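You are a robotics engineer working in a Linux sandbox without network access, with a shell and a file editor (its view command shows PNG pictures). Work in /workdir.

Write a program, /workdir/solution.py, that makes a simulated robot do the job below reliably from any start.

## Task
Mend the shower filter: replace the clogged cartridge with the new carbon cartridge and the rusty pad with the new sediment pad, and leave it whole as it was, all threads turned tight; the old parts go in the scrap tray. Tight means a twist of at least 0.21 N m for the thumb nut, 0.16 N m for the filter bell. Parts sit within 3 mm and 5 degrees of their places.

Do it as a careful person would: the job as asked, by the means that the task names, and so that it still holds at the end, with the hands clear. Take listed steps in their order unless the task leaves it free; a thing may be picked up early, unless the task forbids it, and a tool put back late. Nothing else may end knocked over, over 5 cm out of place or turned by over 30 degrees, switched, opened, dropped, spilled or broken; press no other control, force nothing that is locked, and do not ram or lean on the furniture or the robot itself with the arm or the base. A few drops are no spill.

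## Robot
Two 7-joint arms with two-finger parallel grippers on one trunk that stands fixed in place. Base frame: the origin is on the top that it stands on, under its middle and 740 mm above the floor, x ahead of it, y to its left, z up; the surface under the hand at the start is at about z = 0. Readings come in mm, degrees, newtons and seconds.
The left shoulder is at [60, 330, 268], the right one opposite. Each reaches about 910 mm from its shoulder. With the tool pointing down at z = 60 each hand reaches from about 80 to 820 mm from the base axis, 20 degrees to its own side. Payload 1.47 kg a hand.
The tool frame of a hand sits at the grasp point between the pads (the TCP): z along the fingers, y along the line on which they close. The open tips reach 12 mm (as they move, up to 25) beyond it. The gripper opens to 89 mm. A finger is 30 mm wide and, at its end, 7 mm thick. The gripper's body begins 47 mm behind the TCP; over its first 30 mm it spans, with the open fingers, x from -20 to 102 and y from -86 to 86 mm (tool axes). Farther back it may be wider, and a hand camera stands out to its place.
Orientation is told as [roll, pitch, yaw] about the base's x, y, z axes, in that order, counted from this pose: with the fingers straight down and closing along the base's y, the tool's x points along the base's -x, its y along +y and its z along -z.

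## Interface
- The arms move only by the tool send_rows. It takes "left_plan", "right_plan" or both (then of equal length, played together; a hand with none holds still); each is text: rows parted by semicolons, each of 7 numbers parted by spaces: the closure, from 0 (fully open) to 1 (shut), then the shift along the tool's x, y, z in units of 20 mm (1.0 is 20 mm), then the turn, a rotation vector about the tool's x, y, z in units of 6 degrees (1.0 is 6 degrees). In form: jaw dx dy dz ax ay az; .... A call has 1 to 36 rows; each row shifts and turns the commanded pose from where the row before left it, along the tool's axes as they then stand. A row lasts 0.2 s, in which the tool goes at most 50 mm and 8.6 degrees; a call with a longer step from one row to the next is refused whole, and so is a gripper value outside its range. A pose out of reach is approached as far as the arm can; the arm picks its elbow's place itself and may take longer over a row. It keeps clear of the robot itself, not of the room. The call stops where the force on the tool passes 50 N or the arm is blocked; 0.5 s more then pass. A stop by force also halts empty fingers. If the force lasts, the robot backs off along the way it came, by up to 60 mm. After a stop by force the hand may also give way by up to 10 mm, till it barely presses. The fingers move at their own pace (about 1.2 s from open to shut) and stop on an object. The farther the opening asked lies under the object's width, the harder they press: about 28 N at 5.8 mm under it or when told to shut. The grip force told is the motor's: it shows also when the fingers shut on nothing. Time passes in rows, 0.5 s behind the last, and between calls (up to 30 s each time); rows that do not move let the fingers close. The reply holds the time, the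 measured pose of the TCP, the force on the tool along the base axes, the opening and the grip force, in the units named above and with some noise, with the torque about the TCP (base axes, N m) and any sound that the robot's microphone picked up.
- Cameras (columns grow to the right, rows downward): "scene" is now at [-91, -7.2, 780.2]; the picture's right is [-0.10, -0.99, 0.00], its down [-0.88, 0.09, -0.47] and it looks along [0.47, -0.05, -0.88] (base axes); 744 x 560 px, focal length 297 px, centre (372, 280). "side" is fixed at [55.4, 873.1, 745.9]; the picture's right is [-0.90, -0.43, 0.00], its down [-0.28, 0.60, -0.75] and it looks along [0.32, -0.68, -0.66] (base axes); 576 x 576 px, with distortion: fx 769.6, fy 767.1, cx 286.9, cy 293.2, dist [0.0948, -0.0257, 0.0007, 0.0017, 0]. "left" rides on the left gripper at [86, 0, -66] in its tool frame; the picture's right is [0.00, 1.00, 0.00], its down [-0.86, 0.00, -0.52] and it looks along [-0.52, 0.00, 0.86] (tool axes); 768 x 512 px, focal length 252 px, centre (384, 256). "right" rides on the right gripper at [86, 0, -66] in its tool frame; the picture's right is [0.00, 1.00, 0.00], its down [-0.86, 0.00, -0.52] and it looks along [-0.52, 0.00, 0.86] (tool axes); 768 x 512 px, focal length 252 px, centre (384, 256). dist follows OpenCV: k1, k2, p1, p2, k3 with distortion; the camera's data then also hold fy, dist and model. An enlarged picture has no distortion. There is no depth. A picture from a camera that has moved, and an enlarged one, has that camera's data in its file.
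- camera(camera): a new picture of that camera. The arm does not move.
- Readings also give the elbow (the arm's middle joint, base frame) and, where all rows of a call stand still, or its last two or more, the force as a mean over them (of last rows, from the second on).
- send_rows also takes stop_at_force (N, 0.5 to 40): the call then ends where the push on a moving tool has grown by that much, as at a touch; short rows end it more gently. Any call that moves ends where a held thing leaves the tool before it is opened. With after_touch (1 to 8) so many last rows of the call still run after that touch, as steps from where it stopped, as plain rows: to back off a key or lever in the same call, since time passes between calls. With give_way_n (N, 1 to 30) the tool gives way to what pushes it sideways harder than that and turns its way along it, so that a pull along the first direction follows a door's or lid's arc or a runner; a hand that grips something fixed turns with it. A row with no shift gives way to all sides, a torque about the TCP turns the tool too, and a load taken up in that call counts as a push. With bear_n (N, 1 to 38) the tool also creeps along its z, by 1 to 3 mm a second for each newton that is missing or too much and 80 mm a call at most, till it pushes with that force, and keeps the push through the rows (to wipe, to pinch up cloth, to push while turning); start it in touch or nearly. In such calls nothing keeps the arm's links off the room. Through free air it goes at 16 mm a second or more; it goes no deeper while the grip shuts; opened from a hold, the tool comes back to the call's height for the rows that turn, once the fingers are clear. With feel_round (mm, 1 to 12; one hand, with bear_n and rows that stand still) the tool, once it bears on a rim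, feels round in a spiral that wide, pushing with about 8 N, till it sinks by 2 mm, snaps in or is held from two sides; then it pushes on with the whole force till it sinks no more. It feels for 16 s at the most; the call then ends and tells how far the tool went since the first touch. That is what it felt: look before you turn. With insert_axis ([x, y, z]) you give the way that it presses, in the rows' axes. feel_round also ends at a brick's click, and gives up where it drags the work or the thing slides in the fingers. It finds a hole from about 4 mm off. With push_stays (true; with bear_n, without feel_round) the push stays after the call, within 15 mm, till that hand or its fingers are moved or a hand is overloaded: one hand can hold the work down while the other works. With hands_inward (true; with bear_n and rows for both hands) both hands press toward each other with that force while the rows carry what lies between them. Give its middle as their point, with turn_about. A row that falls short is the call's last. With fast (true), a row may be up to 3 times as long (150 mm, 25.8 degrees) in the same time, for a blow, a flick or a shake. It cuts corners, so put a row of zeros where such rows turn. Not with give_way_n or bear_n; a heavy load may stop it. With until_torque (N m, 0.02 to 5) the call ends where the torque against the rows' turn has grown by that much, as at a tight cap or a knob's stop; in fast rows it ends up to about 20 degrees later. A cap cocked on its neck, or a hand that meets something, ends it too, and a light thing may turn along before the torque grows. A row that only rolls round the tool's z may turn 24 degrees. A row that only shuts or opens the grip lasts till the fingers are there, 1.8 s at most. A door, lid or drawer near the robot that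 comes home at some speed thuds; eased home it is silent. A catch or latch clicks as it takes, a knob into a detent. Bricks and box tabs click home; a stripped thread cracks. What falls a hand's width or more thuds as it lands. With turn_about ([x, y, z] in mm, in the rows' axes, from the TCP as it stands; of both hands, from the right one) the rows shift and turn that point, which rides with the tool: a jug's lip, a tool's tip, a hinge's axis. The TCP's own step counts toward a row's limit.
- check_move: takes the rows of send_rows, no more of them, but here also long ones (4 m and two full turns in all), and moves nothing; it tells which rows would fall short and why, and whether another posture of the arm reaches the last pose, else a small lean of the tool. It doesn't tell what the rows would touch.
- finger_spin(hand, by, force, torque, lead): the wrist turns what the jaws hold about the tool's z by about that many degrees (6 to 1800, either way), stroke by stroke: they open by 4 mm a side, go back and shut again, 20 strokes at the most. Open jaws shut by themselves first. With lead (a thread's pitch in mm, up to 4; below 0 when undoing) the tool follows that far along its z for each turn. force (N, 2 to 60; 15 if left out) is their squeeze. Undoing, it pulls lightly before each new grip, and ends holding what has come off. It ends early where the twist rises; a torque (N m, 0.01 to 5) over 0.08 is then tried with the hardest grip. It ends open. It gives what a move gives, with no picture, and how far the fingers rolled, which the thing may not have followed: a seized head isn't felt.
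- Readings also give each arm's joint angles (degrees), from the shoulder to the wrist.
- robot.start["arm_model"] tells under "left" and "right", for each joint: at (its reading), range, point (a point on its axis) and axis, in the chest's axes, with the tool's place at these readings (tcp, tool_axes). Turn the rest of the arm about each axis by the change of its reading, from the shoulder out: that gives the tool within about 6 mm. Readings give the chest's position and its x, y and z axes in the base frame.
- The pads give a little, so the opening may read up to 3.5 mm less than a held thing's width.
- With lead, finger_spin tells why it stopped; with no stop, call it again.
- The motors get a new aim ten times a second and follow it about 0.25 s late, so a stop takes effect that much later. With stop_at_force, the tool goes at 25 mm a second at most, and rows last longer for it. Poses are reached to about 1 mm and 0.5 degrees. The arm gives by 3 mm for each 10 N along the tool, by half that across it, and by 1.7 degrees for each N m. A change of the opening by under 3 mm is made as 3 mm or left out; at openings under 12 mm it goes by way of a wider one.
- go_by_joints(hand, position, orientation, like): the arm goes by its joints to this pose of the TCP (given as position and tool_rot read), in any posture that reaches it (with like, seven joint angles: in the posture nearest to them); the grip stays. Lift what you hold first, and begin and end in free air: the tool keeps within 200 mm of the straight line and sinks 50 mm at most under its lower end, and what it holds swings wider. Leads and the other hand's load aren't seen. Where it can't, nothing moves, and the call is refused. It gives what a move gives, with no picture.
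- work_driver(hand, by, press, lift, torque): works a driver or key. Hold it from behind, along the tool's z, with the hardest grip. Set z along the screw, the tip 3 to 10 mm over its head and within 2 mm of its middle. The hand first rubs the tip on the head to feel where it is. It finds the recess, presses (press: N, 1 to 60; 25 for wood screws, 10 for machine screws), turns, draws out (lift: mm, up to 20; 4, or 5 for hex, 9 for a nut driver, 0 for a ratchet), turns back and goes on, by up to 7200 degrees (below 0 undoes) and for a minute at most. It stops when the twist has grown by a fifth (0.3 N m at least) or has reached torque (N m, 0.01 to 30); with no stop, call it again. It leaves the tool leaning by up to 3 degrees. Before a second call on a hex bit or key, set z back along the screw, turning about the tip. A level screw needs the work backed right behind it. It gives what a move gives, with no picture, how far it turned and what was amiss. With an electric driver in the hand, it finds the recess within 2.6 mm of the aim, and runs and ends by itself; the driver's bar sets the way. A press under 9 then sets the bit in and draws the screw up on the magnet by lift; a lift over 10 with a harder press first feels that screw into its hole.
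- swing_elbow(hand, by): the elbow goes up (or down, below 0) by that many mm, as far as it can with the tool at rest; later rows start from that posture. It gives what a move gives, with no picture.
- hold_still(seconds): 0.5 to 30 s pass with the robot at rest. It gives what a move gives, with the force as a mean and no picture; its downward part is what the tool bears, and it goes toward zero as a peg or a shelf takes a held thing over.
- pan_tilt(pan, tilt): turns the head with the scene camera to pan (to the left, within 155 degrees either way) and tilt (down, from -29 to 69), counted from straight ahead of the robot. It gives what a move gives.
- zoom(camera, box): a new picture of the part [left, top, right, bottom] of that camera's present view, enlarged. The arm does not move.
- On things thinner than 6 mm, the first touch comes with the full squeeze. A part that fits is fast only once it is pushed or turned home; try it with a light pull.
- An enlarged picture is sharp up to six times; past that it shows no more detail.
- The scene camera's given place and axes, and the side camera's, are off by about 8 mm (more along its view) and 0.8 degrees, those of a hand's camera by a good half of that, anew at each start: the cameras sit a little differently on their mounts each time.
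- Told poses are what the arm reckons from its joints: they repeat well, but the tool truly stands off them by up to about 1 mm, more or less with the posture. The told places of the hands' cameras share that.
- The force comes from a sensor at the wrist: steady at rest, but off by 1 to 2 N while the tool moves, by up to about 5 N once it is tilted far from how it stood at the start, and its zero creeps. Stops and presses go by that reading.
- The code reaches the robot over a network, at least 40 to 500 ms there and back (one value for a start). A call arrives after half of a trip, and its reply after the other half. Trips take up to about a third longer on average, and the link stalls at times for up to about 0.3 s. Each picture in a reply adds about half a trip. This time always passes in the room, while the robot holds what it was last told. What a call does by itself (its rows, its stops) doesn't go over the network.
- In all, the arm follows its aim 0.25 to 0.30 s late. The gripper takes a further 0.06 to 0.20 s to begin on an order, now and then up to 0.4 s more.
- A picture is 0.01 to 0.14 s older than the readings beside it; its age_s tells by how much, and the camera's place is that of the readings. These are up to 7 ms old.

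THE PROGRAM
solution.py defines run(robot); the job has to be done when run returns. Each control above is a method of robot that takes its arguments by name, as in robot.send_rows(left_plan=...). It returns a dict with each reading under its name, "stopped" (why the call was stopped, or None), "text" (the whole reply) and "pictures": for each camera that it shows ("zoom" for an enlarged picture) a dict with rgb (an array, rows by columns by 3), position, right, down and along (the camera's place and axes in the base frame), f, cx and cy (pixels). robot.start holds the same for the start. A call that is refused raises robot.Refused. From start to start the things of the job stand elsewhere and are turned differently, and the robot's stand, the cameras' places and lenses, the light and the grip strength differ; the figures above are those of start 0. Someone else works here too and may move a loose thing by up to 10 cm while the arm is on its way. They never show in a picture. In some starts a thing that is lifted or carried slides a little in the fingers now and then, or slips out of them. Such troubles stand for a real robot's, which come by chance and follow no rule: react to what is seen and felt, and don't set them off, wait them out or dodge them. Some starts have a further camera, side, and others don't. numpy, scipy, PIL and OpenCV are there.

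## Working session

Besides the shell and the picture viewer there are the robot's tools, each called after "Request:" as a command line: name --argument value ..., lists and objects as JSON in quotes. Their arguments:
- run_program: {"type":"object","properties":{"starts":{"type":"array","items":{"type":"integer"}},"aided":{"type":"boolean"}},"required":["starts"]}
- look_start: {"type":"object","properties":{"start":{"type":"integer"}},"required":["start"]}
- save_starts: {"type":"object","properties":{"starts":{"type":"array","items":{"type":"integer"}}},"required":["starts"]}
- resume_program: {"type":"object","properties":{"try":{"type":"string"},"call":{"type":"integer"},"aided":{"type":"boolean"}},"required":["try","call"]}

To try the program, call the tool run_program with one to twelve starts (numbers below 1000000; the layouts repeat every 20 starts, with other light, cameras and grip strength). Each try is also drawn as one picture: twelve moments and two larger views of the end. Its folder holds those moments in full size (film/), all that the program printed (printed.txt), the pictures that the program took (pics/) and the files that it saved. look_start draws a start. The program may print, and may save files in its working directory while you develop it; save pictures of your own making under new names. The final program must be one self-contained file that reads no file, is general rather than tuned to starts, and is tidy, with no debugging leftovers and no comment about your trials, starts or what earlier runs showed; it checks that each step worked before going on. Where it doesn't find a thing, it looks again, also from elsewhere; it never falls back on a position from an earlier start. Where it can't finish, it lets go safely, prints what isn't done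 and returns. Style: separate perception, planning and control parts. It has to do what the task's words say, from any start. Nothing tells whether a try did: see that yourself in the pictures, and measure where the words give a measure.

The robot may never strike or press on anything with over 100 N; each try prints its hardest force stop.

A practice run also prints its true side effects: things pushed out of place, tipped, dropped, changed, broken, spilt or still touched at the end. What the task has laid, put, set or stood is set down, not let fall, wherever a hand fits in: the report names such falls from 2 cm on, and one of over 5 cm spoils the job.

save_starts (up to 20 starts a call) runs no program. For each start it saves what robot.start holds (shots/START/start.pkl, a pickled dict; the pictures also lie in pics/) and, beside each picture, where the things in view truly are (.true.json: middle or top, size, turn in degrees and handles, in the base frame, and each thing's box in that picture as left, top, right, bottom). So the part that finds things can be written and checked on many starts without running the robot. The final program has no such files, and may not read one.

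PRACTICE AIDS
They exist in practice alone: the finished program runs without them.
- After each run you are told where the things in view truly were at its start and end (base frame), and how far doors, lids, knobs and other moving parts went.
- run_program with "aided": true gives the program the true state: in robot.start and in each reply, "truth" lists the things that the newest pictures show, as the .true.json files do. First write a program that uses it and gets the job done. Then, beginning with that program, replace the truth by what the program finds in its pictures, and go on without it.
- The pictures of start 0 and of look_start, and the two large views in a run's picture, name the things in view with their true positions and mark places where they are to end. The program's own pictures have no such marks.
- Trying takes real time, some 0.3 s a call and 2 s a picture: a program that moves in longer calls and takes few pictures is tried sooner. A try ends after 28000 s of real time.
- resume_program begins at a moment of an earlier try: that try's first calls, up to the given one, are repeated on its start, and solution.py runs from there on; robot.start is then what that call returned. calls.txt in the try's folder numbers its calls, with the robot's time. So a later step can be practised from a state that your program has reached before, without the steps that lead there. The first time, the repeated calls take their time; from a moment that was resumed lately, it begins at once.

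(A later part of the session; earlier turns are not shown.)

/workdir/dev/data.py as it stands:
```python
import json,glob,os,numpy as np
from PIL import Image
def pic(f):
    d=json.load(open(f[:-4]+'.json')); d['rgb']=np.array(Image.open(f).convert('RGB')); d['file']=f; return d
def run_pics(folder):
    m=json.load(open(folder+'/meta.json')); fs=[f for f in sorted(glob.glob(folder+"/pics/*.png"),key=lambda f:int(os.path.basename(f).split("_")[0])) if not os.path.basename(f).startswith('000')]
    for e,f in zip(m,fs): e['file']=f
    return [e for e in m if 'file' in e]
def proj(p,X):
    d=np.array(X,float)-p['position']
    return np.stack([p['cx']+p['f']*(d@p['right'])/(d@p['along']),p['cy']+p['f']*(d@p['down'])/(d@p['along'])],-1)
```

```bash
cd /workdir && cat src/d_planning.py src/e_control.py
```

```text
# =============================================================================
# Planning
# =============================================================================

ASIDE, IN_TRAY, ON_FILTER = "aside", "in the scrap tray", "on the filter"
STEPS = ((BELL, ASIDE), (NUT, ASIDE), (OLD_PAD, IN_TRAY), (RING, ASIDE), (OLD_CARTRIDGE, IN_TRAY),
         (NEW_CARTRIDGE, ON_FILTER), (RING, ON_FILTER), (NEW_PAD, ON_FILTER), (NUT, ON_FILTER),
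         (BELL, ON_FILTER))

SIDE = {"left": 1, "right": -1}
FULL_OPENING = 89.0
MOST_ROLL = 140
PLAY = 17          # how much wider than a part the fingers open
STAND_OFF = 45     # how far back from a grip the hand stops for a last look
CLUTTER_TOP = 80
ROBOT = (((Cylinder(70, 0, 300),), Pose([60, 330, 0])),
         ((Cylinder(70, 0, 300),), Pose([60, -330, 0])),
         ((Box(55, 35, 0, 700),), Pose()))


class Scene:
    """What is known of the things on the table."""

    def __init__(self):
        self.stack = [OLD_CARTRIDGE, RING, OLD_PAD, NUT, BELL]
        self.loose = {NEW_CARTRIDGE: None, NEW_PAD: None}
        self.head = self.tray = self.board = self.leaflet = None
        self.bare = self.clutter = None

    def seat_of(self, part):
        return upright(*self.head(UP * (part.seat + part.height))[:2], part.seat)

    def pose_of(self, part):
        return self.seat_of(part) if self.head and part in self.stack else self.loose.get(part)

    def on_stem(self, pose):
        return flat_distance(pose.p, self.head.p) < 8 and pose.p[2] > 30

    def in_tray(self, part, pose):
        x, y, _ = self.tray.local(part.middle(pose))
        return abs(x) < TRAY[0].half_x - 15 and abs(y) < TRAY[0].half_y - 15

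    def may_rest(self, part, pose):
        """Whether there is something under a part seen at this pose."""
        on_clutter = self.clutter is not None and self.clutter[cell_of(pose.p)] < part.radius
        highest = STEM_TOP + 4 if self.on_stem(pose) else CLUTTER_TOP if on_clutter else 16
        return -14 < part.lowest(pose) < highest

    def remove(self, part):
        self.loose.pop(part, None)
        self.stack = [other for other in self.stack if other is not part]

    def put(self, part, pose):
        self.remove(part)
        if pose and self.on_stem(pose) and abs(pose.p[2] - part.seat) < 1 and pose.tilt < 3:
            self.stack.append(part)
        else:
            self.loose[part] = pose

    def things(self, but=None, head=True):
        """The shapes and poses of the things that stand up from the table."""
        things = [(part.shape, pose) for part, pose in self.loose.items() if part is not but]
        things += [(TRAY, self.tray), (LEAFLET, self.leaflet)]
        things += [(filter_shape(self.stack), self.head)] if head else []
        return [(shape, pose) for shape, pose in things if pose]

    def clear_level(self):
        """The height from which on anything may be carried over the filter and the parts."""
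        tops = [part.seat + part.height for part in self.stack]
        tops += [pose.p[2] + part.height for part, pose in self.loose.items() if pose]
        return 20 + max(tops + [BELL.height])


def shoulder(hand):
    return np.array([60.0, 330.0 * SIDE[hand], 268.0])


def azimuth(tool):
    return bearing(swing(tool.axis, -UP) @ tool.R[:, 0])


def roll_of(hand, tool):
    """How far the hand's camera is turned from facing away from the shoulder."""
    return wrap(azimuth(tool) - bearing(tool.p - shoulder(hand)))


def are_close(one, other, distance, degrees):
    miss = one.inverse() @ other
    return np.linalg.norm(miss.p) < distance and np.linalg.norm(turn_vector(miss.R)) < degrees


def rolled(tool, degrees):
    return tool @ Pose(R=turn([0, 0, degrees]))


def may_reach(hand, tool):
    wrist = tool([0, 0, -247]) - shoulder(hand)
    stretch = math.hypot(math.hypot(*wrist[:2]) - 76, wrist[2])
    return 104 < stretch < 645 and abs(roll_of(hand, tool)) <= MOST_ROLL


def path(hand, start, end, stride=45.0, twist=8.0):
    """Poses along a straight line, turning the way that keeps the wrist within its range."""
    swept = wrap(bearing(end.p - shoulder(hand)) - bearing(start.p - shoulder(hand)))
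    turned = swept + roll_of(hand, end) - roll_of(hand, start)
    count = math.ceil(max(np.linalg.norm(end.p - start.p) / stride,
                          (abs(turned) + 1.3 * angle(start.axis, end.axis)) / twist, 1))
    poses = []
    for share in np.linspace(0, 1, count + 1)[1:]:
        axis = start.axis + share * (end.axis - start.axis)
        tool = tool_down(start.p + share * (end.p - start.p), azimuth(start) + share * turned)
        poses.append(Pose(tool.p, swing(-UP, axis / np.linalg.norm(axis)) @ tool.R))
    return poses


def safe_height(scene, load, tilt):
    """The height of the TCP at which the fingers and their load pass over everything."""
    return scene.clear_level() + 26 + (load.tips if load else 0) + tilt / 2


def way_over(scene, start, end, load):
    """The two corners of the way up, across at a safe height, and down."""
    height = safe_height(scene, load, max(start.tilt, end.tilt))
    if flat_distance(start.p, end.p) < 10 and abs(wrap(azimuth(end) - azimuth(start))) < 10:
        height = max(start.p[2], end.p[2])
    return [pose.at_height(max(pose.p[2], height)) for pose in (start, end)]


def stand_off(tool):
    """The pose from which the open fingers slide down past what they are to grip."""
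    way = UP - (UP @ tool.R[:, 1]) * tool.R[:, 1]
    return tool.moved(STAND_OFF * way / np.linalg.norm(way))


def tip_reach(opening):
    """How far the finger tips stand beyond the TCP; they swing forward as they shut."""
    return math.sqrt(55 ** 2 - (35.5 - (FULL_OPENING - opening) / 2) ** 2) - 30


def hand_points(opening):
    """Points on the fingers, their links, the camera and the wrist, in the tool's axes."""
    tip, inner = tip_reach(opening), opening / 2
    blocks = (((-15, 15), (inner, inner + 8), (tip - 17, tip)),
              ((-15, 15), (inner, inner + 17), (tip - 45, tip - 17)),
              ((-20, 20), (inner, inner + 42), (-77, tip - 45)),
              ((20, 102), (0, 25), (-100, -47)),
              ((-45, 45), (0, 55), (-200, -77)))
    half = np.vstack([np.mgrid[x[0]:x[1]:4j, y[0]:y[1]:3j, z[0]:z[1]:3j].reshape(3, -1).T
                      for x, y, z in blocks])
    return np.vstack([half, half * [1, -1, 1]])


def gaps(things, points):
    """How far each point is from the nearest of the things."""
    nearest = np.full(len(points), np.inf)
    for shape, pose in things:
        local = pose.local(points)
        nearest = np.min([nearest] + [solid.gap(local) for solid in shape], 0)
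    return nearest


def clearances(scene, tools, part, at_head):
    """For each pose, the room of the open and the shut hand: to things, and to clutter."""
    own = np.vstack([hand_points(part.width), hand_points(part.width + PLAY)])
    points = np.array([tool(own) for tool in tools]).reshape(-1, 3)
    room = gaps(scene.things(but=part, head=not at_head), points)
    room[points[:, 2] < 1] = -1
    if scene.board:
        over_board = gaps([(BOARD, scene.board)], points * [1, 1, 0]) < 3
        room[over_board & (points[:, 2] < BOARD_TOP + 1)] = -1
    clutter = np.maximum(scene.clutter[cell_of(points)], points[:, 2] - CLUTTER_TOP)
    return room.reshape(len(tools), -1).min(1), clutter.reshape(len(tools), -1).min(1)


def ranked(scene, hand, now, options, part, at_head):
    """Of (tool pose, cost) options, the poses with room for the hand, best first."""
    options = [(tool, cost) for tool, cost in options if may_reach(hand, tool)]
    if not options:
        return []
    tools = [tool for tool, _ in options]
    room, clutter = clearances(scene, tools, part, at_head)
    rolls = np.array([roll_of(hand, tool) for tool in tools])
    costs = (np.array([cost for _, cost in options]) + 2 * np.maximum(16 - room, 0)
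             + 2 * np.maximum(12 - clutter, 0) + (rolls / 40) ** 2
             + abs(rolls - roll_of(hand, now)) / 30)
    return [tools[k] for k in np.argsort(costs) if room[k] > 2]


def grips(scene, hand, now, part, pose):
    """Tool poses that take the part where it is, best first."""
    at_head = scene.on_stem(pose)
    leans = (0,) if at_head else (0, -10, 10, -20, 20)
    options = [(pose @ upright(0, 0, part.tips + higher, spin) @ Pose(R=TOOL_DOWN)
                @ Pose(R=turn([0, lean, 0])) @ Pose([0, 0, -tip_reach(part.width)]),
                2.5 * abs(lean) + 4 * higher)
               for spin in range(0, 360, 15) for lean in leans
               for higher in ((0,) if at_head else (0, 2, 4))]
    return ranked(scene, hand, now, options, part, at_head)


def free_spots(scene, part, most=12):
    """(Place, cost) on bare wood, out of the way of the work that is still to come."""
    points = TABLE[65::5, ::5].reshape(-1, 3)
    points = points[scene.bare[cell_of(points)] > part.radius + 8]
    if scene.board:
        points = points[gaps([(BOARD, scene.board)], points) > part.radius + 10]
    shares = [scene.clutter[cell_of(points)] / 60, gaps(ROBOT, points) / 75]
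    for shape, pose in scene.things(but=part):
        tall = part is BELL or shape is BELL.shape
        shares.append(gaps([(shape, pose)], points) / (120 if tall else 70))
    fits = gaps(scene.things(but=part), points) > part.radius + 12
    costs = (150 * (1 - np.minimum(np.min(shares, 0), 1))
             + np.linalg.norm(points - scene.head.p, axis=1) / 15
             + np.maximum(points[:, 0] - 400, 0) / 4)
    spots = []
    for k in np.argsort(costs):
        if fits[k] and all(flat_distance(points[k], spot) > 35 for spot, _ in spots):
            spots.append((points[k], costs[k]))
    return spots[:most]


def tray_slots(scene, part):
    """(Place, cost) on the tray's floor; the ends come first, to leave room for another."""
    others = [other.middle(pose) for other, pose in scene.loose.items()
              if pose and other is not part]
    slots = [(scene.tray([x, y, TRAY_FLOOR]), abs(abs(x) - 35) + abs(y) / 3)
             for x in (-43, -35, -20, 0, 20, 35, 43) for y in (-20, 0, 20)]
    return [slot for slot in slots if all(flat_distance(slot[0], p) > 58 for p in others)]


def placings(scene, hand, now, part, hold, goal):
    """Tool poses that leave the held part upright at the goal, best first."""
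    if goal == ON_FILTER:
        places = [(scene.seat_of(part).p, 0)]
    else:
        places = tray_slots(scene, part) if goal == IN_TRAY else free_spots(scene, part)
    options = [(upright(*place, spin) @ hold.inverse(), cost)
               for place, cost in places for spin in range(0, 360, 20)]
    return ranked(scene, hand, now, options, part, goal == ON_FILTER)


def placing_at(place, now, hold):
    """The tool pose, turned as little as may be from now, that stands the held part here."""
    held = now @ hold
    return Pose(place, swing(held.axis, UP) @ held.R) @ hold.inverse()


def is_concentric(hold):
    """Whether a roll of the tool turns the held part about its own axis."""
    return hold.tilt < 3.5 and math.hypot(*hold.p[:2]) < 3


def rolls_with_room(scene, hand, tool, part, way):
    """The tool rolled on in steps of 10 degrees, for as long as the hand has room."""
    count = int((MOST_ROLL + way * roll_of(hand, tool)) / 10)
    tools = [rolled(tool, way * 10 * k) for k in range(count + 1)]
    room, _ = clearances(scene, tools, part, at_head=True)
    return tools[:int(np.argmin(np.r_[room[1:] > 8, False])) + 1]


def calibration_poses(hand, head):
    """Tool poses round the filter, at several heights and on and off its axis."""
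    poses = []
    for roll, height, aside in ((110, 310, 0), (110, 225, 0), (55, 245, 60), (0, 225, 0),
                                (-25, 300, -60), (-55, 225, 0), (-110, 235, 40)):
        tool = tool_down(head.p + UP * height, bearing(head.p - shoulder(hand)) + roll)
        poses.append(tool @ Pose([0, aside, 0]))
    return poses if hand == "right" else poses[::-1]


def viewpoints(hand):
    """Tool poses that look over the table: the first takes in all of it."""
    others = [np.array(point) for point in ((300, 150, 380), (280, -130, 380), (330, 330, 400))]
    return [tool_down([220, 0, 400], 180)] + [
        tool_down(point, bearing(point - shoulder(hand)) + roll)
        for point, roll in zip(others, (-60 * SIDE[hand], 0, 60 * SIDE[hand]))]


# =============================================================================
# Control
# =============================================================================


class Mishap(Exception):
    """A step did not work; it can be tried again."""


class OutOfReach(Mishap):
    """The arm at work cannot get there."""


class Arm:
    """One arm with its gripper and camera."""

    MOST_ROWS = 36
    PARKED = ([250, 600, 440], 30, [40, -55, -42, 101, -39, 120, 20])
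    READY = ([300, 100, 400], -44, [44, -20, 0, 108, 0, 91, 0])

    def __init__(self, robot, hand):
        self.robot, self.hand = robot, hand
        self.closure = 0.0
        self.load = self.hold = None    # the part in the fingers, and its pose in the tool's axes
        self.mount = self.wood = None
        self.camera = self.picture = None
        self.read(robot.start)

    # ---- readings

    def call(self, control, **arguments):
        try:
            return getattr(self.robot, control)(**arguments)
        except self.robot.Refused as refusal:
            raise Mishap(f"the robot refused: {refusal}") from refusal

    def read(self, reply):
        def reading(name):
            return reply[f"{self.hand}_{name}"]

        rotation = Rotation.from_euler("xyz", reading("tool_rot"), degrees=True)
        self.pose = Pose(reading("position"), rotation.as_matrix() @ TOOL_DOWN)
        self.opening = reading("grip_width")
        self.torque = reading("ft_torque")[2]

    @property
    def load_pose(self):
        return self.pose @ self.hold

    def holds(self, part):
        return -4.5 < self.opening - part.width < 4

    def look(self):
        """The camera's whole picture."""
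        self.send([Pose()])
        self.picture = self.call("camera", camera=self.hand)["pictures"][self.hand]
        self.camera = self.pose.inverse() @ picture_pose(self.picture)
        view = View(self.picture, self.mount or Pose(), self.wood)
        self.wood = view.wood
        return view

    def zoom(self, points, margin):
        """An enlarged picture of the points and so many mm round them."""
        size = np.array(self.picture["rgb"].shape[1::-1])
        local = (self.pose @ self.camera @ (self.mount or Pose())).local(np.atleast_2d(points))
        scales = self.picture["f"] / np.maximum(local[:, 2:], 20)
        pixels = [self.picture["cx"], self.picture["cy"]] + local[:, :2] * scales
        low, high = (pixels - margin * scales).min(0), (pixels + margin * scales).max(0)
        box = size * np.clip(max((high - low) / size), 1 / 6, 1)
        corner = np.clip((low + high - box) / 2, 0, size - box)
        reply = self.call("zoom", camera=self.hand, box=[int(v) for v in (*corner, *(corner + box))])
        return View(reply["pictures"]["zoom"], self.mount or Pose(), self.wood)

    # ---- rows

    def plan(self, steps):
        rows = ([self.closure, *(step.p / 20), *(turn_vector(step.R) / 6)] for step in steps)
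        return {f"{self.hand}_plan": ";".join(" ".join(f"{v:.4f}" for v in row) for row in rows)}

    def steps(self, poses):
        return [before.inverse() @ after for before, after in zip([self.pose] + poses, poses)]

    def send(self, steps, **options):
        """Play steps in the tool's axes; True if the robot stopped them."""
        for first in range(0, len(steps), self.MOST_ROWS):
            reply = self.call("send_rows", **self.plan(steps[first:first + self.MOST_ROWS]),
                              **options)
            self.read(reply)
            if self.load and not self.holds(self.load):
                raise Mishap(f"the {self.load.name} left the fingers")
            if reply["stopped"]:
                return True
            if any("out of reach" in key for key in reply):
                raise OutOfReach("the arm fell short")
        return False

    def reaches(self, poses):
        """How many of the poses the arm would reach, one after the other."""
        reply = self.call("check_move", **self.plan(self.steps(poses)))
        short = re.search(r"\d+", reply.get(f"{self.hand} hand would fall short", ""))
        return int(short.group()) - 1 if short else len(poses)

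    def can_follow(self, corners):
        poses = [pose for start, end in zip([self.pose] + corners, corners)
                 for pose in path(self.hand, start, end, stride=400, twist=60)]
        return self.reaches(poses) == len(poses)

    # ---- moves

    def move(self, end):
        """A move through free air."""
        if are_close(self.pose, end, 2, 1):
            return
        if self.send(self.steps(path(self.hand, self.pose, end))):
            raise Mishap("the hand was stopped on its way")

    def feel_to(self, end, stride=5.0, force=4.0):
        """A slow move that ends at a touch; True if it did."""
        return self.send(self.steps(path(self.hand, self.pose, end, stride)), stop_at_force=force)

    def settle(self, end):
        """Take out what a move has left of its error, and come to rest."""
        for _ in range(3):
            if are_close(self.pose, end, 0.6, 0.35):
                break
            self.send(self.steps(path(self.hand, self.pose, end)) + [Pose()])

    def roll(self, degrees, pitch=0.0, step=23.0, **options):
        """Roll about the tool's z, following a thread; True if the robot stopped it."""
        count = math.ceil(abs(degrees) / step)
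        by = degrees / count
        return self.send([Pose(UP * pitch * by / 360, turn(UP * by))] * count, **options)

    def roll_to(self, end):
        degrees = roll_of(self.hand, self.pose) - roll_of(self.hand, end)
        if abs(degrees) > 5 and self.roll(degrees):
            raise Mishap("the hand was stopped as it turned")
        self.settle(end)

    def go_by_joints(self, posture):
        (x, y, z), facing, joints = posture
        side = SIDE[self.hand]
        self.read(self.call("go_by_joints", hand=self.hand, position=[x, side * y, z],
                            orientation=[0, 0, wrap(side * facing - 180)], like=joints))

    def rise(self, height):
        """Straight up, as far as the arm gets."""
        with contextlib.suppress(OutOfReach):
            self.move(self.pose.at_height(max(height, self.pose.p[2])))

    # ---- fingers

    def open(self, width):
        self.load = self.hold = None
        closure = max(1 - width / FULL_OPENING, 0)
        if closure != self.closure:
            self.closure = closure
            self.send([Pose()])

    def grip(self, part, pose):
        """Shut the fingers on the part that stands at this pose."""
        self.closure = 1.0
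        self.send([Pose()])
        if not self.holds(part):
            raise Mishap(f"the fingers missed the {part.name}")
        self.load, self.hold = part, self.pose.inverse() @ pose

    # ---- threads

    def pulls_free(self):
        """Whether the held part comes along with a light pull."""
        start = self.pose.p[2]
        for _ in range(3):
            if self.send([Pose(-UP)] * 5, stop_at_force=4):
                break
            if self.pose.p[2] > start + 3.5:
                return True
        return False

    def press_and_roll(self, degrees):
        """Roll slowly while bearing down, so that the loose head keeps its place."""
        self.roll(degrees, step=2, bear_n=8, give_way_n=2)

    def tighten(self, least, zero):
        """Creep on till the twist has been over the least for some steps; True if it was."""
        twists, steps_over = [0.0, 0.0], 0
        for _ in range(18):
            self.press_and_roll(3)
            twists.append(self.torque - zero)
            steps_over += np.median(twists[-3:]) > least
            if steps_over == 4:
                return True
        return False
```

```bash
cd /workdir && cat src/f_job.py; cat dev/tail.py; cat dev/span.sh; cat dev/trouble.sh; cat dev/x_drop.py
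```

```text
# =============================================================================
# The job
# =============================================================================


class Job:
    """One arm works while the other is parked; they swap where reach calls for it."""

    TRIES = 7

    def __init__(self, robot):
        self.arm, self.idle = Arm(robot, "left"), Arm(robot, "right")
        self.scene = Scene()
        self.tightened = set()
        self.to_do = list(STEPS)

    def run(self):
        try:
            self.persist(self.begin)
            while self.to_do:
                self.persist(lambda: self.bring(*self.to_do[0]))
                self.to_do.pop(0)
            self.survey()
            self.to_do = [step for step in dict(STEPS).items() if not self.is_done(*step)]
        except Mishap as mishap:
            print(f"Giving up: {mishap}.")
        finally:
            self.let_go()
        for part, goal in self.to_do:
            print(f"Not done: the {part.name} is to go {goal}.")
        if not self.to_do:
            print("The filter is mended and the old parts are in the scrap tray.")

    def persist(self, step):
        """Do a step; after a mishap get clear, look round and do it again."""
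        mishap = None
        for _ in range(self.TRIES):
            try:
                if mishap:
                    self.recover(mishap)
                return step()
            except Mishap as another:
                mishap = another
                print(f"Trouble: {mishap}.")
        raise mishap

    def is_done(self, part, goal):
        if goal == ON_FILTER:
            return part in self.scene.stack and (not part.pitch or part in self.tightened)
        pose = self.scene.loose.get(part)
        if pose is None or self.scene.on_stem(pose):
            return False
        return goal == ASIDE or self.scene.in_tray(part, pose)

    def bring(self, part, goal):
        if self.is_done(part, goal):
            return
        if not self.arm.load:
            self.fetch(part, goal)
        if goal == ON_FILTER:
            self.fit(part)
        else:
            self.set_down(part, goal)
        if not self.is_done(part, goal):
            raise Mishap(f"the {part.name} did not end {goal}")

    # ---- arms

    def begin(self):
        for arm in (self.arm, self.idle):
            arm.rise(420)
        try:
            self.idle.go_by_joints(Arm.PARKED)
        except Mishap:
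            self.arm.go_by_joints(Arm.PARKED)
            self.idle.go_by_joints(Arm.PARKED)
        self.arm.go_by_joints(Arm.READY)
        self.survey()

    def swap_arms(self):
        if self.arm.load:
            self.set_down(self.arm.load, ASIDE)
        self.arm.rise(400)
        self.arm.go_by_joints(Arm.READY)
        self.arm.go_by_joints(Arm.PARKED)
        self.arm, self.idle = self.idle, self.arm
        self.arm.go_by_joints(Arm.READY)

    def get_clear(self):
        """Let go of what is lost or sits on a thread, and lift the hand."""
        arm, scene, part = self.arm, self.scene, self.arm.load
        if part and not arm.holds(part):
            scene.put(part, None)
            arm.open(FULL_OPENING / 2)
        elif part and part.pitch and scene.on_stem(arm.load_pose):
            if arm.load_pose.p[2] < part.seat + part.thread + 1.5:
                scene.put(part, arm.load_pose)
                arm.open(part.width + PLAY)
        height = safe_height(scene, arm.load, arm.pose.tilt)
        if arm.pose.p[2] < height - 2:
            arm.feel_to(arm.pose.at_height(height), stride=10, force=12)

    def recover(self, mishap):
        self.get_clear()
        if isinstance(mishap, OutOfReach):
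            self.swap_arms()
        if self.scene.head:
            self.survey()

    def let_go(self):
        """Leave the hand empty and clear of everything."""
        arm = self.arm
        with contextlib.suppress(Mishap):
            self.get_clear()
            if arm.load:
                self.set_down(arm.load, ASIDE)
        with contextlib.suppress(Mishap):
            if arm.load:
                arm.feel_to(arm.pose.at_height(0))
                arm.open(arm.opening + PLAY)
        with contextlib.suppress(Mishap):
            arm.rise(350)

    def choose(self, tools, what):
        """The first of the tool poses that the arm gets to."""
        for tool in tools[:40]:
            corners = way_over(self.scene, self.arm.pose, stand_off(tool), self.arm.load)
            if self.arm.can_follow(corners + [stand_off(tool), tool]):
                return tool
        raise OutOfReach(f"the {self.arm.hand} arm cannot reach {what}")

    def travel(self, end):
        arm = self.arm
        for corner in way_over(self.scene, arm.pose, end, arm.load):
            arm.move(corner)
        if arm.pose.p[2] > end.p[2] + 3 and arm.feel_to(end, stride=20, force=5):
            raise Mishap("something is in the hand's way")
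        arm.settle(end)

    def visit(self, poses):
        """Go to each of these poses that the arm gets to."""
        for pose in poses:
            if self.arm.can_follow(way_over(self.scene, self.arm.pose, pose, self.arm.load)):
                self.travel(pose)
                yield pose

    # ---- looking

    def survey(self):
        """Find all things anew, from further viewpoints while one is missing."""
        arm, scene = self.arm, self.scene
        if not arm.load:
            arm.open(FULL_OPENING)
        if arm.mount is None:
            self.calibrate()
        searches = [self.search_head, self.search_tray]
        searches += [functools.partial(self.search_part, part) for part in scene.loose]
        views = []
        for _ in self.visit(viewpoints(arm.hand)):
            views.append(arm.look())
            searches = [search for search in searches if not search(views[-1])]
            if not searches:
                break
        if scene.bare is None and not (views and scene.tray and all(scene.loose.values())):
            raise Mishap("the tray or a new part is not in sight")
        if views and not arm.load:
            self.map_room(views[0])

    def map_room(self, view):
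        """Note where there is room to work and to leave things."""
        scene = self.scene
        known = [scene.board] if scene.board else list(filter(None, scene.loose.values()))
        scene.board = find_board(view, np.mean([pose.p for pose in known or [scene.head]], 0))
        scene.leaflet = find_leaflet(view) or scene.leaflet
        scene.bare, scene.clutter = map_table(view, scene.things())

    def calibrate(self):
        """Measure how the camera sits on the hand, by looking at the filter from all round."""
        arm, scene = self.arm, self.scene
        if not any(self.search_head(arm.look()) for _ in self.visit(viewpoints(arm.hand))):
            raise Mishap("the filter is not in sight")
        ends = scene.head([[0, 0, 0], [0, 0, scene.clear_level() - 20]])
        views = [arm.zoom(ends, 75) for _ in self.visit(calibration_poses(arm.hand, scene.head))]
        if len(views) < 4:
            raise OutOfReach(f"the {arm.hand} arm cannot get round the filter")
        arm.mount = calibrate(views, filter_shape(scene.stack), scene.head)
        if arm.mount is None:
            raise Mishap("the pictures of the filter do not agree")

    def search_head(self, view):
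        scene = self.scene
        guesses = [(scene.head, 21)] if scene.head else []
        if BELL in scene.stack:
            guesses += [(pose.at_height(0), 21) for pose in sightings(view, BELL, BELL.seat)]
        guesses += [(scene.head, 111)] if scene.head else []
        for guess, span in guesses:
            head = find_head(self.arm.zoom(guess.p, span + 85), guess.p, span)
            if head:
                scene.head = head
                return True
        return False

    def search_tray(self, view):
        tray = find_tray(view)
        self.scene.tray = tray or self.scene.tray
        return bool(tray)

    def search_part(self, part, view):
        scene = self.scene
        guesses = [scene.loose.get(part)] + sightings(view, part, BOARD_TOP / 2)
        guesses += [scene.seat_of(part).at_height(z) for z in (part.seat + part.thread, 115)]
        for guess in filter(None, guesses):
            pose = view.shows(guess.p) and self.measure(part, guess)
            if pose:
                scene.put(part, pose)
                return True
        return False

    def measure(self, part, guess):
        """A part's pose near the guess, from an enlarged picture, or None."""
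        view = self.arm.zoom(guess([[0, 0, 0], [0, 0, part.height]]), part.radius + 22)
        level = upright(*part.middle(guess)[:2], guess.p[2], guess.yaw)
        pose = measure_part(view, part, [guess] + tipped(part, level, 14, 8), 16)
        return unsunk(view, part, pose) if pose and self.scene.may_rest(part, pose) else None

    def look_at(self, part, guess):
        pose = self.measure(part, guess)
        self.scene.put(part, pose or guess)
        if pose is None:
            raise Mishap(f"the {part.name} is not where it was expected")
        return pose

    def look_at_load(self):
        """Measure how the part sits in the fingers; True if it is much as it was thought."""
        arm, part, guess = self.arm, self.arm.load, self.arm.load_pose
        view = arm.zoom(guess([[0, 0, 0], [0, 0, part.height]]), part.radius + 12)
        pose = measure_part(view, part, swung(part, guess, arm.pose.R[:, 1]), 12, guess.axis)
        if pose is None:
            raise Mishap(f"the {part.name} cannot be made out in the fingers")
        arm.hold = arm.pose.inverse() @ pose
        return flat_distance(pose.p, guess.p) < 4 and angle(pose.axis, guess.axis) < 4

    def look_at_goal(self, goal):
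        """Measure the filter or the tray anew; True if it is much where it was thought."""
        arm, scene = self.arm, self.scene
        if goal == ASIDE:
            return True
        if goal == IN_TRAY:
            old, new = scene.tray, measure_tray(arm.zoom(scene.tray.p, 120), scene.tray)
            scene.tray = new or old
        else:
            view = arm.zoom(scene.head([[0, 0, 0], [0, 0, STEM_TOP]]), 60)
            old, new = scene.head, measure_head(view, scene.stack, scene.head)
            scene.head = new or old
        if new is None:
            raise Mishap(f"the place {goal} is not where it was")
        return flat_distance(old.p, new.p) < 6

    # ---- taking and leaving

    def fetch(self, part, goal):
        """Take the part from wherever it is and lift it clear."""
        arm, scene = self.arm, self.scene
        pose = scene.pose_of(part)
        if pose is None:
            raise Mishap(f"the {part.name} is not in sight")
        tool = self.choose(grips(scene, arm.hand, arm.pose, part, pose), f"the {part.name}")
        self.choose(placings(scene, arm.hand, tool, part, tool.inverse() @ pose, goal), "its place")
        arm.open(part.width + PLAY)
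        for _ in range(3):
            self.travel(stand_off(tool))
            pose = self.look_at(part, pose)
            tool = self.choose(grips(scene, arm.hand, arm.pose, part, pose), f"the {part.name}")
            if are_close(arm.pose, stand_off(tool), 12, 20):
                break
        else:
            raise Mishap(f"the {part.name} cannot be made out")
        arm.settle(stand_off(tool))
        if arm.feel_to(tool):
            raise Mishap(f"the fingers met something at the {part.name}")
        arm.settle(tool)
        if part.pitch and scene.on_stem(pose):
            self.unscrew(part, tool, pose)
        else:
            arm.grip(part, pose)
        scene.remove(part)
        height = safe_height(scene, part, tool.tilt)
        if scene.on_stem(pose) and arm.feel_to(arm.pose.at_height(height), force=8):
            raise Mishap(f"the {part.name} sticks")
        arm.rise(height)

    def carry(self, part, goal):
        """Bring the load over its goal, and give the tool pose that leaves it there."""
        arm, scene = self.arm, self.scene
        for _ in range(4):
            tool = self.choose(placings(scene, arm.hand, arm.pose, part, arm.hold, goal),
                               f"a place {goal}")
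            place = (tool @ arm.hold).p
            over = tool.at_height(safe_height(scene, part, tool.tilt))
            if goal == ON_FILTER:
                over = over.moved(-(part.radius + 15) * heading(azimuth(over)))
            self.travel(over)
            if self.look_at_goal(goal) and self.look_at_load():
                return placing_at(place, arm.pose, arm.hold)
        raise Mishap(f"the {part.name} or its place keeps shifting")

    def lower(self, tool, depth):
        """Let the load down till it touches; how far over the tool pose that was."""
        arm = self.arm
        if not arm.feel_to(tool.raised(6)):
            arm.feel_to(tool.raised(-depth), stride=1.5, force=3)
        return arm.pose.p[2] - tool.p[2]

    def release(self, part):
        """Open, draw back and see where the part has come to stand."""
        arm, pose = self.arm, self.arm.load_pose
        self.scene.put(part, pose)
        arm.open(part.width + PLAY)
        arm.move(stand_off(arm.pose))
        arm.send([Pose()])
        self.look_at(part, pose)

    def set_down(self, part, goal):
        tool = self.carry(part, goal)
        self.arm.move(tool.at_height(self.arm.pose.p[2]))
        if self.lower(tool, depth=6) > 6:
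            raise Mishap(f"something is under the {part.name}")
        self.release(part)

    def fit(self, part):
        """Slide the load onto the stem, and screw it on if it has a thread."""
        arm, scene = self.arm, self.scene
        self.carry(part, ON_FILTER)
        if part.pitch and not is_concentric(arm.hold):
            self.set_down(part, ASIDE)
            raise Mishap(f"the {part.name} sat askew in the fingers")
        place = [*scene.head(UP * STEM_TOP)[:2], part.seat + part.thread]
        tool = placing_at(place, arm.pose, arm.hold)
        arm.move(tool.at_height(arm.pose.p[2]))
        if part.pitch:
            start, span = self.stroke(part, tool, +1)
            arm.roll_to(start.at_height(arm.pose.p[2]))
            tool = placing_at(place, arm.pose, arm.hold)
        entry = tool.raised(STEM_TOP + 8 - part.seat - part.thread)
        arm.move(entry)
        arm.settle(entry)
        if self.lower(tool, depth=4) > 3:
            raise Mishap(f"the {part.name} caught on its way down")
        if part.pitch:
            self.screw_on(part, span)
        self.release(part)

    # ---- threads

    def stroke(self, part, tool, way):
        """Where the longest roll through this pose begins, and how many degrees it has."""
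        arm, limits = self.arm, {}
        for side in (-1, 1):
            tools = rolls_with_room(self.scene, arm.hand, tool, part, side)
            reached = arm.reaches(tools)
            limits[side] = 10 * max(reached - 1 - (reached < len(tools)), 0)
        if sum(limits.values()) < 110:
            raise OutOfReach(f"the {arm.hand} arm cannot turn the {part.name}")
        return rolled(tool, -way * limits[-way]), sum(limits.values())

    def unscrew(self, part, tool, pose):
        """Undo the part stroke by stroke, and end holding it."""
        arm = self.arm
        self.tightened.discard(part)
        start, span = self.stroke(part, tool, -1)
        lead = part.pitch * span / 360
        for number in range(math.ceil(part.thread / lead) + 4):
            risen = min(number * lead, part.seat + part.thread - pose.p[2])
            arm.roll_to(start.raised(risen))
            arm.grip(part, pose.raised(risen))
            eased = 0
            if number == 0 and pose.p[2] < part.seat + 2:
                eased = 40
                arm.press_and_roll(-eased)
            elif number == 0 and arm.pulls_free():
                return
            arm.roll(eased - span, part.pitch)
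            if arm.pulls_free():
                return
            arm.open(part.width + PLAY)
        raise Mishap(f"the {part.name} does not come off")

    def screw_on(self, part, span):
        """Catch the thread, run the part down and tighten it; end holding it."""
        arm, seat = self.arm, self.scene.seat_of(part)
        start = tool_down(seat.p + UP * (part.tips + tip_reach(part.width)), azimuth(arm.pose))
        arm.roll(span, step=16, bear_n=4, until_torque=0.1,
                 turn_about=[*map(float, arm.hold.p[:2]), 0.0])
        if arm.pulls_free():
            raise Mishap(f"the {part.name} did not catch its thread")
        height, run = part.thread, span - 45
        for _ in range(math.ceil(360 * part.thread / part.pitch / run) + 3):
            turned = roll_of(arm.hand, start) - roll_of(arm.hand, arm.pose)
            height = max(height - part.pitch * turned / 360, 0)
            arm.open(part.width + PLAY)
            arm.roll_to(start.raised(height))
            zero = arm.torque
            arm.grip(part, seat.raised(height))
            step = 10 if height > 0.6 * part.thread else 4
            if arm.roll(run, part.pitch, step, until_torque=0.1) and arm.tighten(part.tight, zero):
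                self.tightened.add(part)
                return
        raise Mishap(f"the {part.name} does not get tight")


def run(robot):
    Job(robot).run()


# ============================ dev tail ============================
import json, pickle, builtins, time, traceback, base64
_LOG = open('log.txt', 'w', buffering=1); _META = []; _TRUTH = {}; _CTX = {'tag': ''}
def log(*a): _LOG.write(' '.join(str(x) for x in a) + '\n')
def print(*a): log('PRINT', *a); builtins.print(*a)
def _r(x, n=1): return str(np.round(np.asarray(x, float), n).tolist()).replace(' ', '')
def _who():
    return '/'.join(f.name for f in traceback.extract_stack() if f.name not in ('<module>', '<lambda>', '<genexpr>', '<listcomp>', 'run', 'persist', 'bring', 'call', 'send', 'f', '_who', 'main', 'wrapped', '_step') and f.filename == __file__)[-44:]
class Spy:
    def __init__(s, robot):
        s.r = robot; s.start = robot.start; s.Refused = robot.Refused; s.n = 0; s.last = robot.start; s.upd(robot.start)
    def upd(s, r):
        if 'left_position' in r: s.last = r
        if 'truth' in r:
            for t in r['truth']: _TRUTH[t['name']] = dict(t, n=s.n)
    def __getattr__(s, name):
        def f(**k):
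            s.n += 1; _CTX['n'] = s.n
            h = k.get('hand') or k.get('camera') or ('left' if 'left_plan' in k else 'right')
            try: r = getattr(s.r, name)(**k)
            except s.r.Refused as e: log(s.n, 'REFUSED', name, e, k); s.n -= 1; raise
            s.upd(r)
            if name in ('camera', 'zoom'):
                a = _CTX['job'].arm; m = a.mount or Pose()
                _META.append(dict(n=s.n, tag=_who(), hand=h, p=s.last[h + '_position'], r=s.last[h + '_tool_rot'], w=s.last[h + '_grip_width'], load=a.load and a.load.name,
                                  mount=[*m.p, *turn_vector(m.R)], wood=None if a.wood is None else a.wood.tolist(), stack=[p.name for p in _CTX['job'].scene.stack], truth={k: v for k, v in _TRUTH.items() if v['n'] == s.n}))
                json.dump(_META, open('meta.json', 'w')); log(s.n, name, _who())
            elif name == 'check_move':
                t = r.get(h + ' hand would fall short', '')
                if t: log(s.n, 'check', _who(), t[:110])
            else:
                st = r['stopped'] or ''; ex = [a for a in r if 'out of reach' in a or 'sound' in a or 'heard' in a]
                log(f"{s.n} {_who()} t={r['t']} {h[0]} p={_r(r[h+'_position'])} r={_r(r[h+'_tool_rot'])} F={_r(r[h+'_contact_force'])} Tz={r[h+'_ft_torque'][2]} j7={r[h+'_joint angles'][6]:.0f} w={r[h+'_grip_width']}", ('STOP ' + st[:130]) if st else '', [(a, str(r[a])[:80]) for a in ex] or '')
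            return r
        return f
def _err(name, p):
    t = _TRUTH.get(name)
    return f"err {_r(p - t['centre'])} Ttilt {t['tilt']} Tyaw {t['yaw']}" + ('' if t['n'] == _CTX['n'] else ' (old)') if t else ''
def _note(**k):
    if _META: _META[-1].setdefault('calls', []).append(k); json.dump(_META, open('meta.json', 'w'))
def _pl(p): return None if p is None else [*p.p, *turn_vector(p.R)]
_bf = best_fit
def best_fit(*a, **k):
    f = _bf(*a, **k); _CTX['fit'] = f; return f
_mp = measure_part
def measure_part(view, part, guesses, span, axis=UP):
    t0 = time.time(); p = _mp(view, part, guesses, span, axis); f = _CTX['fit']; q = p or f.pose
    inner, outer, height = part.face
    tones = np.median(view.tones_at(q(np.array([heading(a) for a in range(0, 360, 10)]) * (inner + 2 * outer) / 3 + UP * height)[None])[0], 0)
    log(f"   PART {part.name} {'ok' if p else 'NONE'} sup {f.support:.2f} foot {_r(q.p)} freez {f.pose.p[2]:.1f} freetilt {angle(f.pose.axis, axis):.1f} tilt {q.tilt:.1f} col {_r(tones, 2)} {_err(part.name, part.middle(q))} {time.time()-t0:.1f}s")
    _note(fn='part', part=part.name, guess=_pl(guesses[0]), span=span, axis=list(axis), out=_pl(p))
    T = _TRUTH.get(part.name)
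    if p is None and CHEAT and T and T['n'] == _CTX['n'] and np.linalg.norm(part.middle(guesses[0]) - T['centre']) < 14 and T['tilt'] < 3:
        log('   CHEAT'); return Pose(np.array(T['centre']) - UP * part.height / 2 + (UP * (part.seat - T['foot_top_z'][0]) if abs(part.seat - T['foot_top_z'][0]) < 1.5 else 0), swing(guesses[0].axis, UP) @ guesses[0].R)
    return p
_mh = measure_head
def measure_head(view, stack, guess):
    p = _mh(view, stack, guess); f = _CTX['fit']
    log(f"   HEAD {'ok' if p else 'NONE'} sup {f.support:.2f} p {_r(f.pose.p)} top {_r(f.pose(UP*128))} yaw {f.pose.yaw:.1f} tilt {f.pose.tilt:.2f} {_err('filter head', f.pose(UP*64))}")
    _note(fn='head', guess=_pl(guess), out=_pl(p))
    if p is None and CHEAT: log('   CHEAT'); T = _TRUTH['filter head']; return upright(*T['centre'][:2], 0, T['yaw'])
    return p
_fh = find_head
def find_head(view, near, span):
    t0 = time.time(); p = _fh(view, near, span); f = _CTX['fit']
    log(f"   FINDHEAD {'ok' if p else 'NONE'} sup {f.support:.2f} p {_r(f.pose.p)} yaw {f.pose.yaw:.1f} {_err('filter head', f.pose(UP*64))} {time.time()-t0:.1f}s"); _note(fn='find_head', near=list(near), span=span); return p
_mt = measure_tray
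def measure_tray(view, guess, span=14):
    p = _mt(view, guess, span); f = _CTX['fit']
    log(f"   TRAY {'ok' if p else 'NONE'} sup {f.support:.2f} p {_r(f.pose.p)} yaw {f.pose.yaw:.1f} {_err('scrap tray', f.pose(UP*15))}"); _note(fn='tray', guess=_pl(guess)); return p
_fb = find_board
def find_board(view, near):
    p = _fb(view, near); f = _CTX['fit']
    log(f"   BOARD {'ok' if p else 'NONE'} sup {f.support:.2f} p {_r(f.pose.p)} yaw {f.pose.yaw:.1f} {_err('spares board', f.pose(UP*4))}"); return p
_cal = calibrate
def calibrate(views, shape, guess):
    m = _cal(views, shape, guess); log('   MOUNT', len(views), m and (_r(m.p), _r(turn_vector(m.R), 2))); return m
_bring = Job.bring
def _step(self, part, goal):
    log(f'==== {part.name} -> {goal} (call {_CTX["n"]})'); _dump(self); return _bring(self, part, goal)
Job.bring = _step
_PARTS = {p.name: p for p in (OLD_CARTRIDGE, NEW_CARTRIDGE, RING, OLD_PAD, NEW_PAD, NUT, BELL)}
def _dump(j):
    sc = j.scene
    def arm(a): return dict(hand=a.hand, closure=a.closure, load=a.load and a.load.name, hold=_pl(a.hold), mount=_pl(a.mount), wood=None if a.wood is None else a.wood.tolist(), camera=_pl(a.camera), picture=a.picture and {k: a.picture[k] for k in ('f', 'cx', 'cy')})
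    json.dump(dict(arm=arm(j.arm), idle=arm(j.idle), stack=[p.name for p in sc.stack], loose={p.name: _pl(q) for p, q in sc.loose.items()}, head=_pl(sc.head), tray=_pl(sc.tray), board=_pl(sc.board), leaflet=_pl(sc.leaflet),
                   tightened=[p.name for p in j.tightened], left=len(j.to_do), maps=base64.b64encode(cv2.imencode('.png', np.hstack([sc.bare, sc.clutter]).clip(0, 255).astype(np.uint8))[1]).decode()), open(f'state_{_CTX["n"]}.json', 'w'))
def _load(j, d):
    P = lambda v: None if v is None else Pose(v[:3], turn(v[3:])); sc = j.scene
    if j.arm.hand != d['arm']['hand']: j.arm, j.idle = j.idle, j.arm
    for a, e in ((j.arm, d['arm']), (j.idle, d['idle'])):
        a.closure = e['closure']; a.load = _PARTS.get(e['load']); a.hold = P(e['hold']); a.mount = P(e['mount']); a.wood = None if e['wood'] is None else np.array(e['wood']); a.camera = P(e['camera'])
        a.picture = e['picture'] and dict(e['picture'], rgb=np.zeros((512, 768, 3)))
    sc.stack = [_PARTS[n] for n in d['stack']]; sc.loose = {_PARTS[n]: P(v) for n, v in d['loose'].items()}
    for k in ('head', 'tray', 'board', 'leaflet'): setattr(sc, k, P(d[k]))
    j.tightened = {_PARTS[n] for n in d['tightened']}; j.to_do = j.to_do[-d['left']:]
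    sc.bare, sc.clutter = np.hsplit(cv2.imdecode(np.frombuffer(base64.b64decode(d['maps']), np.uint8), 0).astype(float), 2)
    j.begin = lambda: None
def run(robot):
    _CTX['n'] = 0; spy = Spy(robot); job = _CTX['job'] = Job(spy)
    if STATE: _load(job, STATE)
    try: main(job, spy)
    except Exception: log(traceback.format_exc()); raise
    log('END t', spy.last['t'], 'calls', spy.n)
def main(job, spy): job.run()
#!/bin/bash
# usage: span.sh folder first last [extra grep -v pattern]
awk -v a=$2 -v b=$3 '$1+0>0{last=$1+0} last>=a && last<=b' $1/log.txt | grep -v "settle\| check \| zoom \| camera \|${4:-XXXX}" | sed -E 's/stopped in row/row/; s/ \((left|right) hand\)//; s/: the force on the tool.*//; s/ t=[0-9.]+//; s/ [0-9.]+s$//; s/fetch\///; s/feel_to\/feel_to/feel_to/; s/move\/move/move/; s/ freez.*col \[[^]]*\]//' | cut -c1-150
#!/bin/bash
# usage: trouble.sh N_BEFORE folder...
n=$1; shift
for d in "$@"; do grep -q Trouble $d/log.txt || continue; echo "#### $d"; grep -v "settle\| check " $d/log.txt | grep -B$n "Trouble" | sed -E 's/ (j7=[-0-9]+)//; s/stopped in row/row/; s/: the force on the tool.*//; s/ [0-9.]+s$//' | cut -c1-170; done
# forced slip-outs: once for each step
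MODE = 'low'
_done = set()
def _drop(arm, why):
    log('PRINT FORCED DROP', why, arm.load.name, _r(arm.pose.p)); k = {f'{arm.hand}_plan': None}
    for j in (1 - (arm.load.width + 14) / 89, 1.0):
        r = arm.robot.send_rows(**{f'{arm.hand}_plan': f'{j:.3f} 0 0 0 0 0 0'})
    arm.send([Pose()])
def _due(arm):
    key = len(_CTX['job'].to_do)
    if arm.load and key not in _done: _done.add(key); return True
_rise, _feel, _move = Arm.rise, Arm.feel_to, Arm.move
def rise(s, h):
    if MODE == 'low' and _due(s): s.move(s.pose.raised(30)); _drop(s, 'rise')
    return _rise(s, h)
def feel_to(s, end, **k):
    if MODE == 'low' and k.get('force') == 8 and _due(s): _feel(s, s.pose.raised(30), **k); _drop(s, 'stem')
    return _feel(s, end, **k)
def move(s, end):
    if MODE == 'high' and s.load and flat_distance(s.pose.p, end.p) > 70 and _due(s):
        ps = path(s.hand, s.pose, end); _move(s, ps[int(len(ps) * 0.6)]); _drop(s, 'carry')
    return _move(s, end)
Arm.rise, Arm.feel_to, Arm.move = rise, feel_to, move
```

```bash
cd /workdir && cat dev/P.py; cat dev/ed.py; cat build.py; ls runs/018_start122 | head -50; grep -n "again\|not done\|Not done" runs/018_start122/printed.txt | head -30
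```

```text
import sys,warnings,time; sys.path.insert(0,'/workdir/dev')
from data import *
for f in ('a_geometry','b_things','c_perception','d_planning','e_control','f_job'): exec(compile(open(f'/workdir/src/{f}.py').read(),f,'exec'))
PARTS={p.name:p for p in (OLD_CARTRIDGE,NEW_CARTRIDGE,RING,OLD_PAD,NEW_PAD,NUT,BELL)}
def draw(view,items,im=None,col=(255,0,0)):
    im=view.rgb.astype(np.uint8).copy() if im is None else im
    for shape,pose in items:
        if pose is None: continue
        for u in view.outline(shape,pose)[1]: cv2.circle(im,tuple(int(v) for v in np.round(u*16)),16,col,-1,cv2.LINE_AA,4)
    return im
def sheet(ims,cols,path='/workdir/v/a.png',scale=1):
    ims=[cv2.resize(i,None,fx=scale,fy=scale,interpolation=cv2.INTER_AREA) for i in ims]; h=max(i.shape[0] for i in ims); w=max(i.shape[1] for i in ims)
    o=np.zeros((h*((len(ims)+cols-1)//cols),w*cols,3),np.uint8)
    for k,i in enumerate(ims): o[k//cols*h:k//cols*h+i.shape[0],k%cols*w:k%cols*w+i.shape[1]]=i
    Image.fromarray(o).save(path)
def centre(part,pose): return pose(UP*part.height/2)
r1=lambda x:np.round(x,1).tolist()
def PL(v): return None if v is None else Pose(v[:3],turn(v[3:]))
def V(e): return View(pic(e['file']),PL(e['mount']),None if e['wood'] is None else np.array(e['wood']))
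def calls(pattern,fn):
    for d in sorted(glob.glob(pattern)):
        if not os.path.exists(d+'/meta.json'): continue
        for e in run_pics(d):
            for c in e.get('calls',[]):
                if c['fn']==fn: yield d,e,c
def sub(f,old,new):
    s=open(f).read(); assert s.count(old)==1,(f,old[:60],s.count(old)); open(f,'w').write(s.replace(old,new))
b,c,d,e,f=('/workdir/src/%s.py'%n for n in('b_things','c_perception','d_planning','e_control','f_job'))
a='/workdir/src/a_geometry.py'
import sys,glob,json
a=sys.argv[1:]; s=''.join(open(f).read() for f in sorted(glob.glob('/workdir/src/*.py')))
if 'final' not in a:
    st=[x for x in a if x.endswith('.json')]
    s+=open('/workdir/dev/tail.py').read()+f"CHEAT={'cheat' in a}\nSTATE={json.load(open(st[0])) if st else None}\n"+''.join(open(x).read() for x in a if x.endswith('.py'))
compile(s,'solution.py','exec'); open('/workdir/solution.py','w').write(s); print(len(s.splitlines()),'lines')
calls.txt
film
film.png
log.txt
meta.json
pics
printed.txt
solution.py
state_112.json
state_207.json
state_233.json
state_267.json
state_289.json
state_326.json
state_352.json
state_389.json
state_54.json
9:Not done: the thumb nut is to go on the filter.
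10:Not done: the filter bell is to go on the filter.
```

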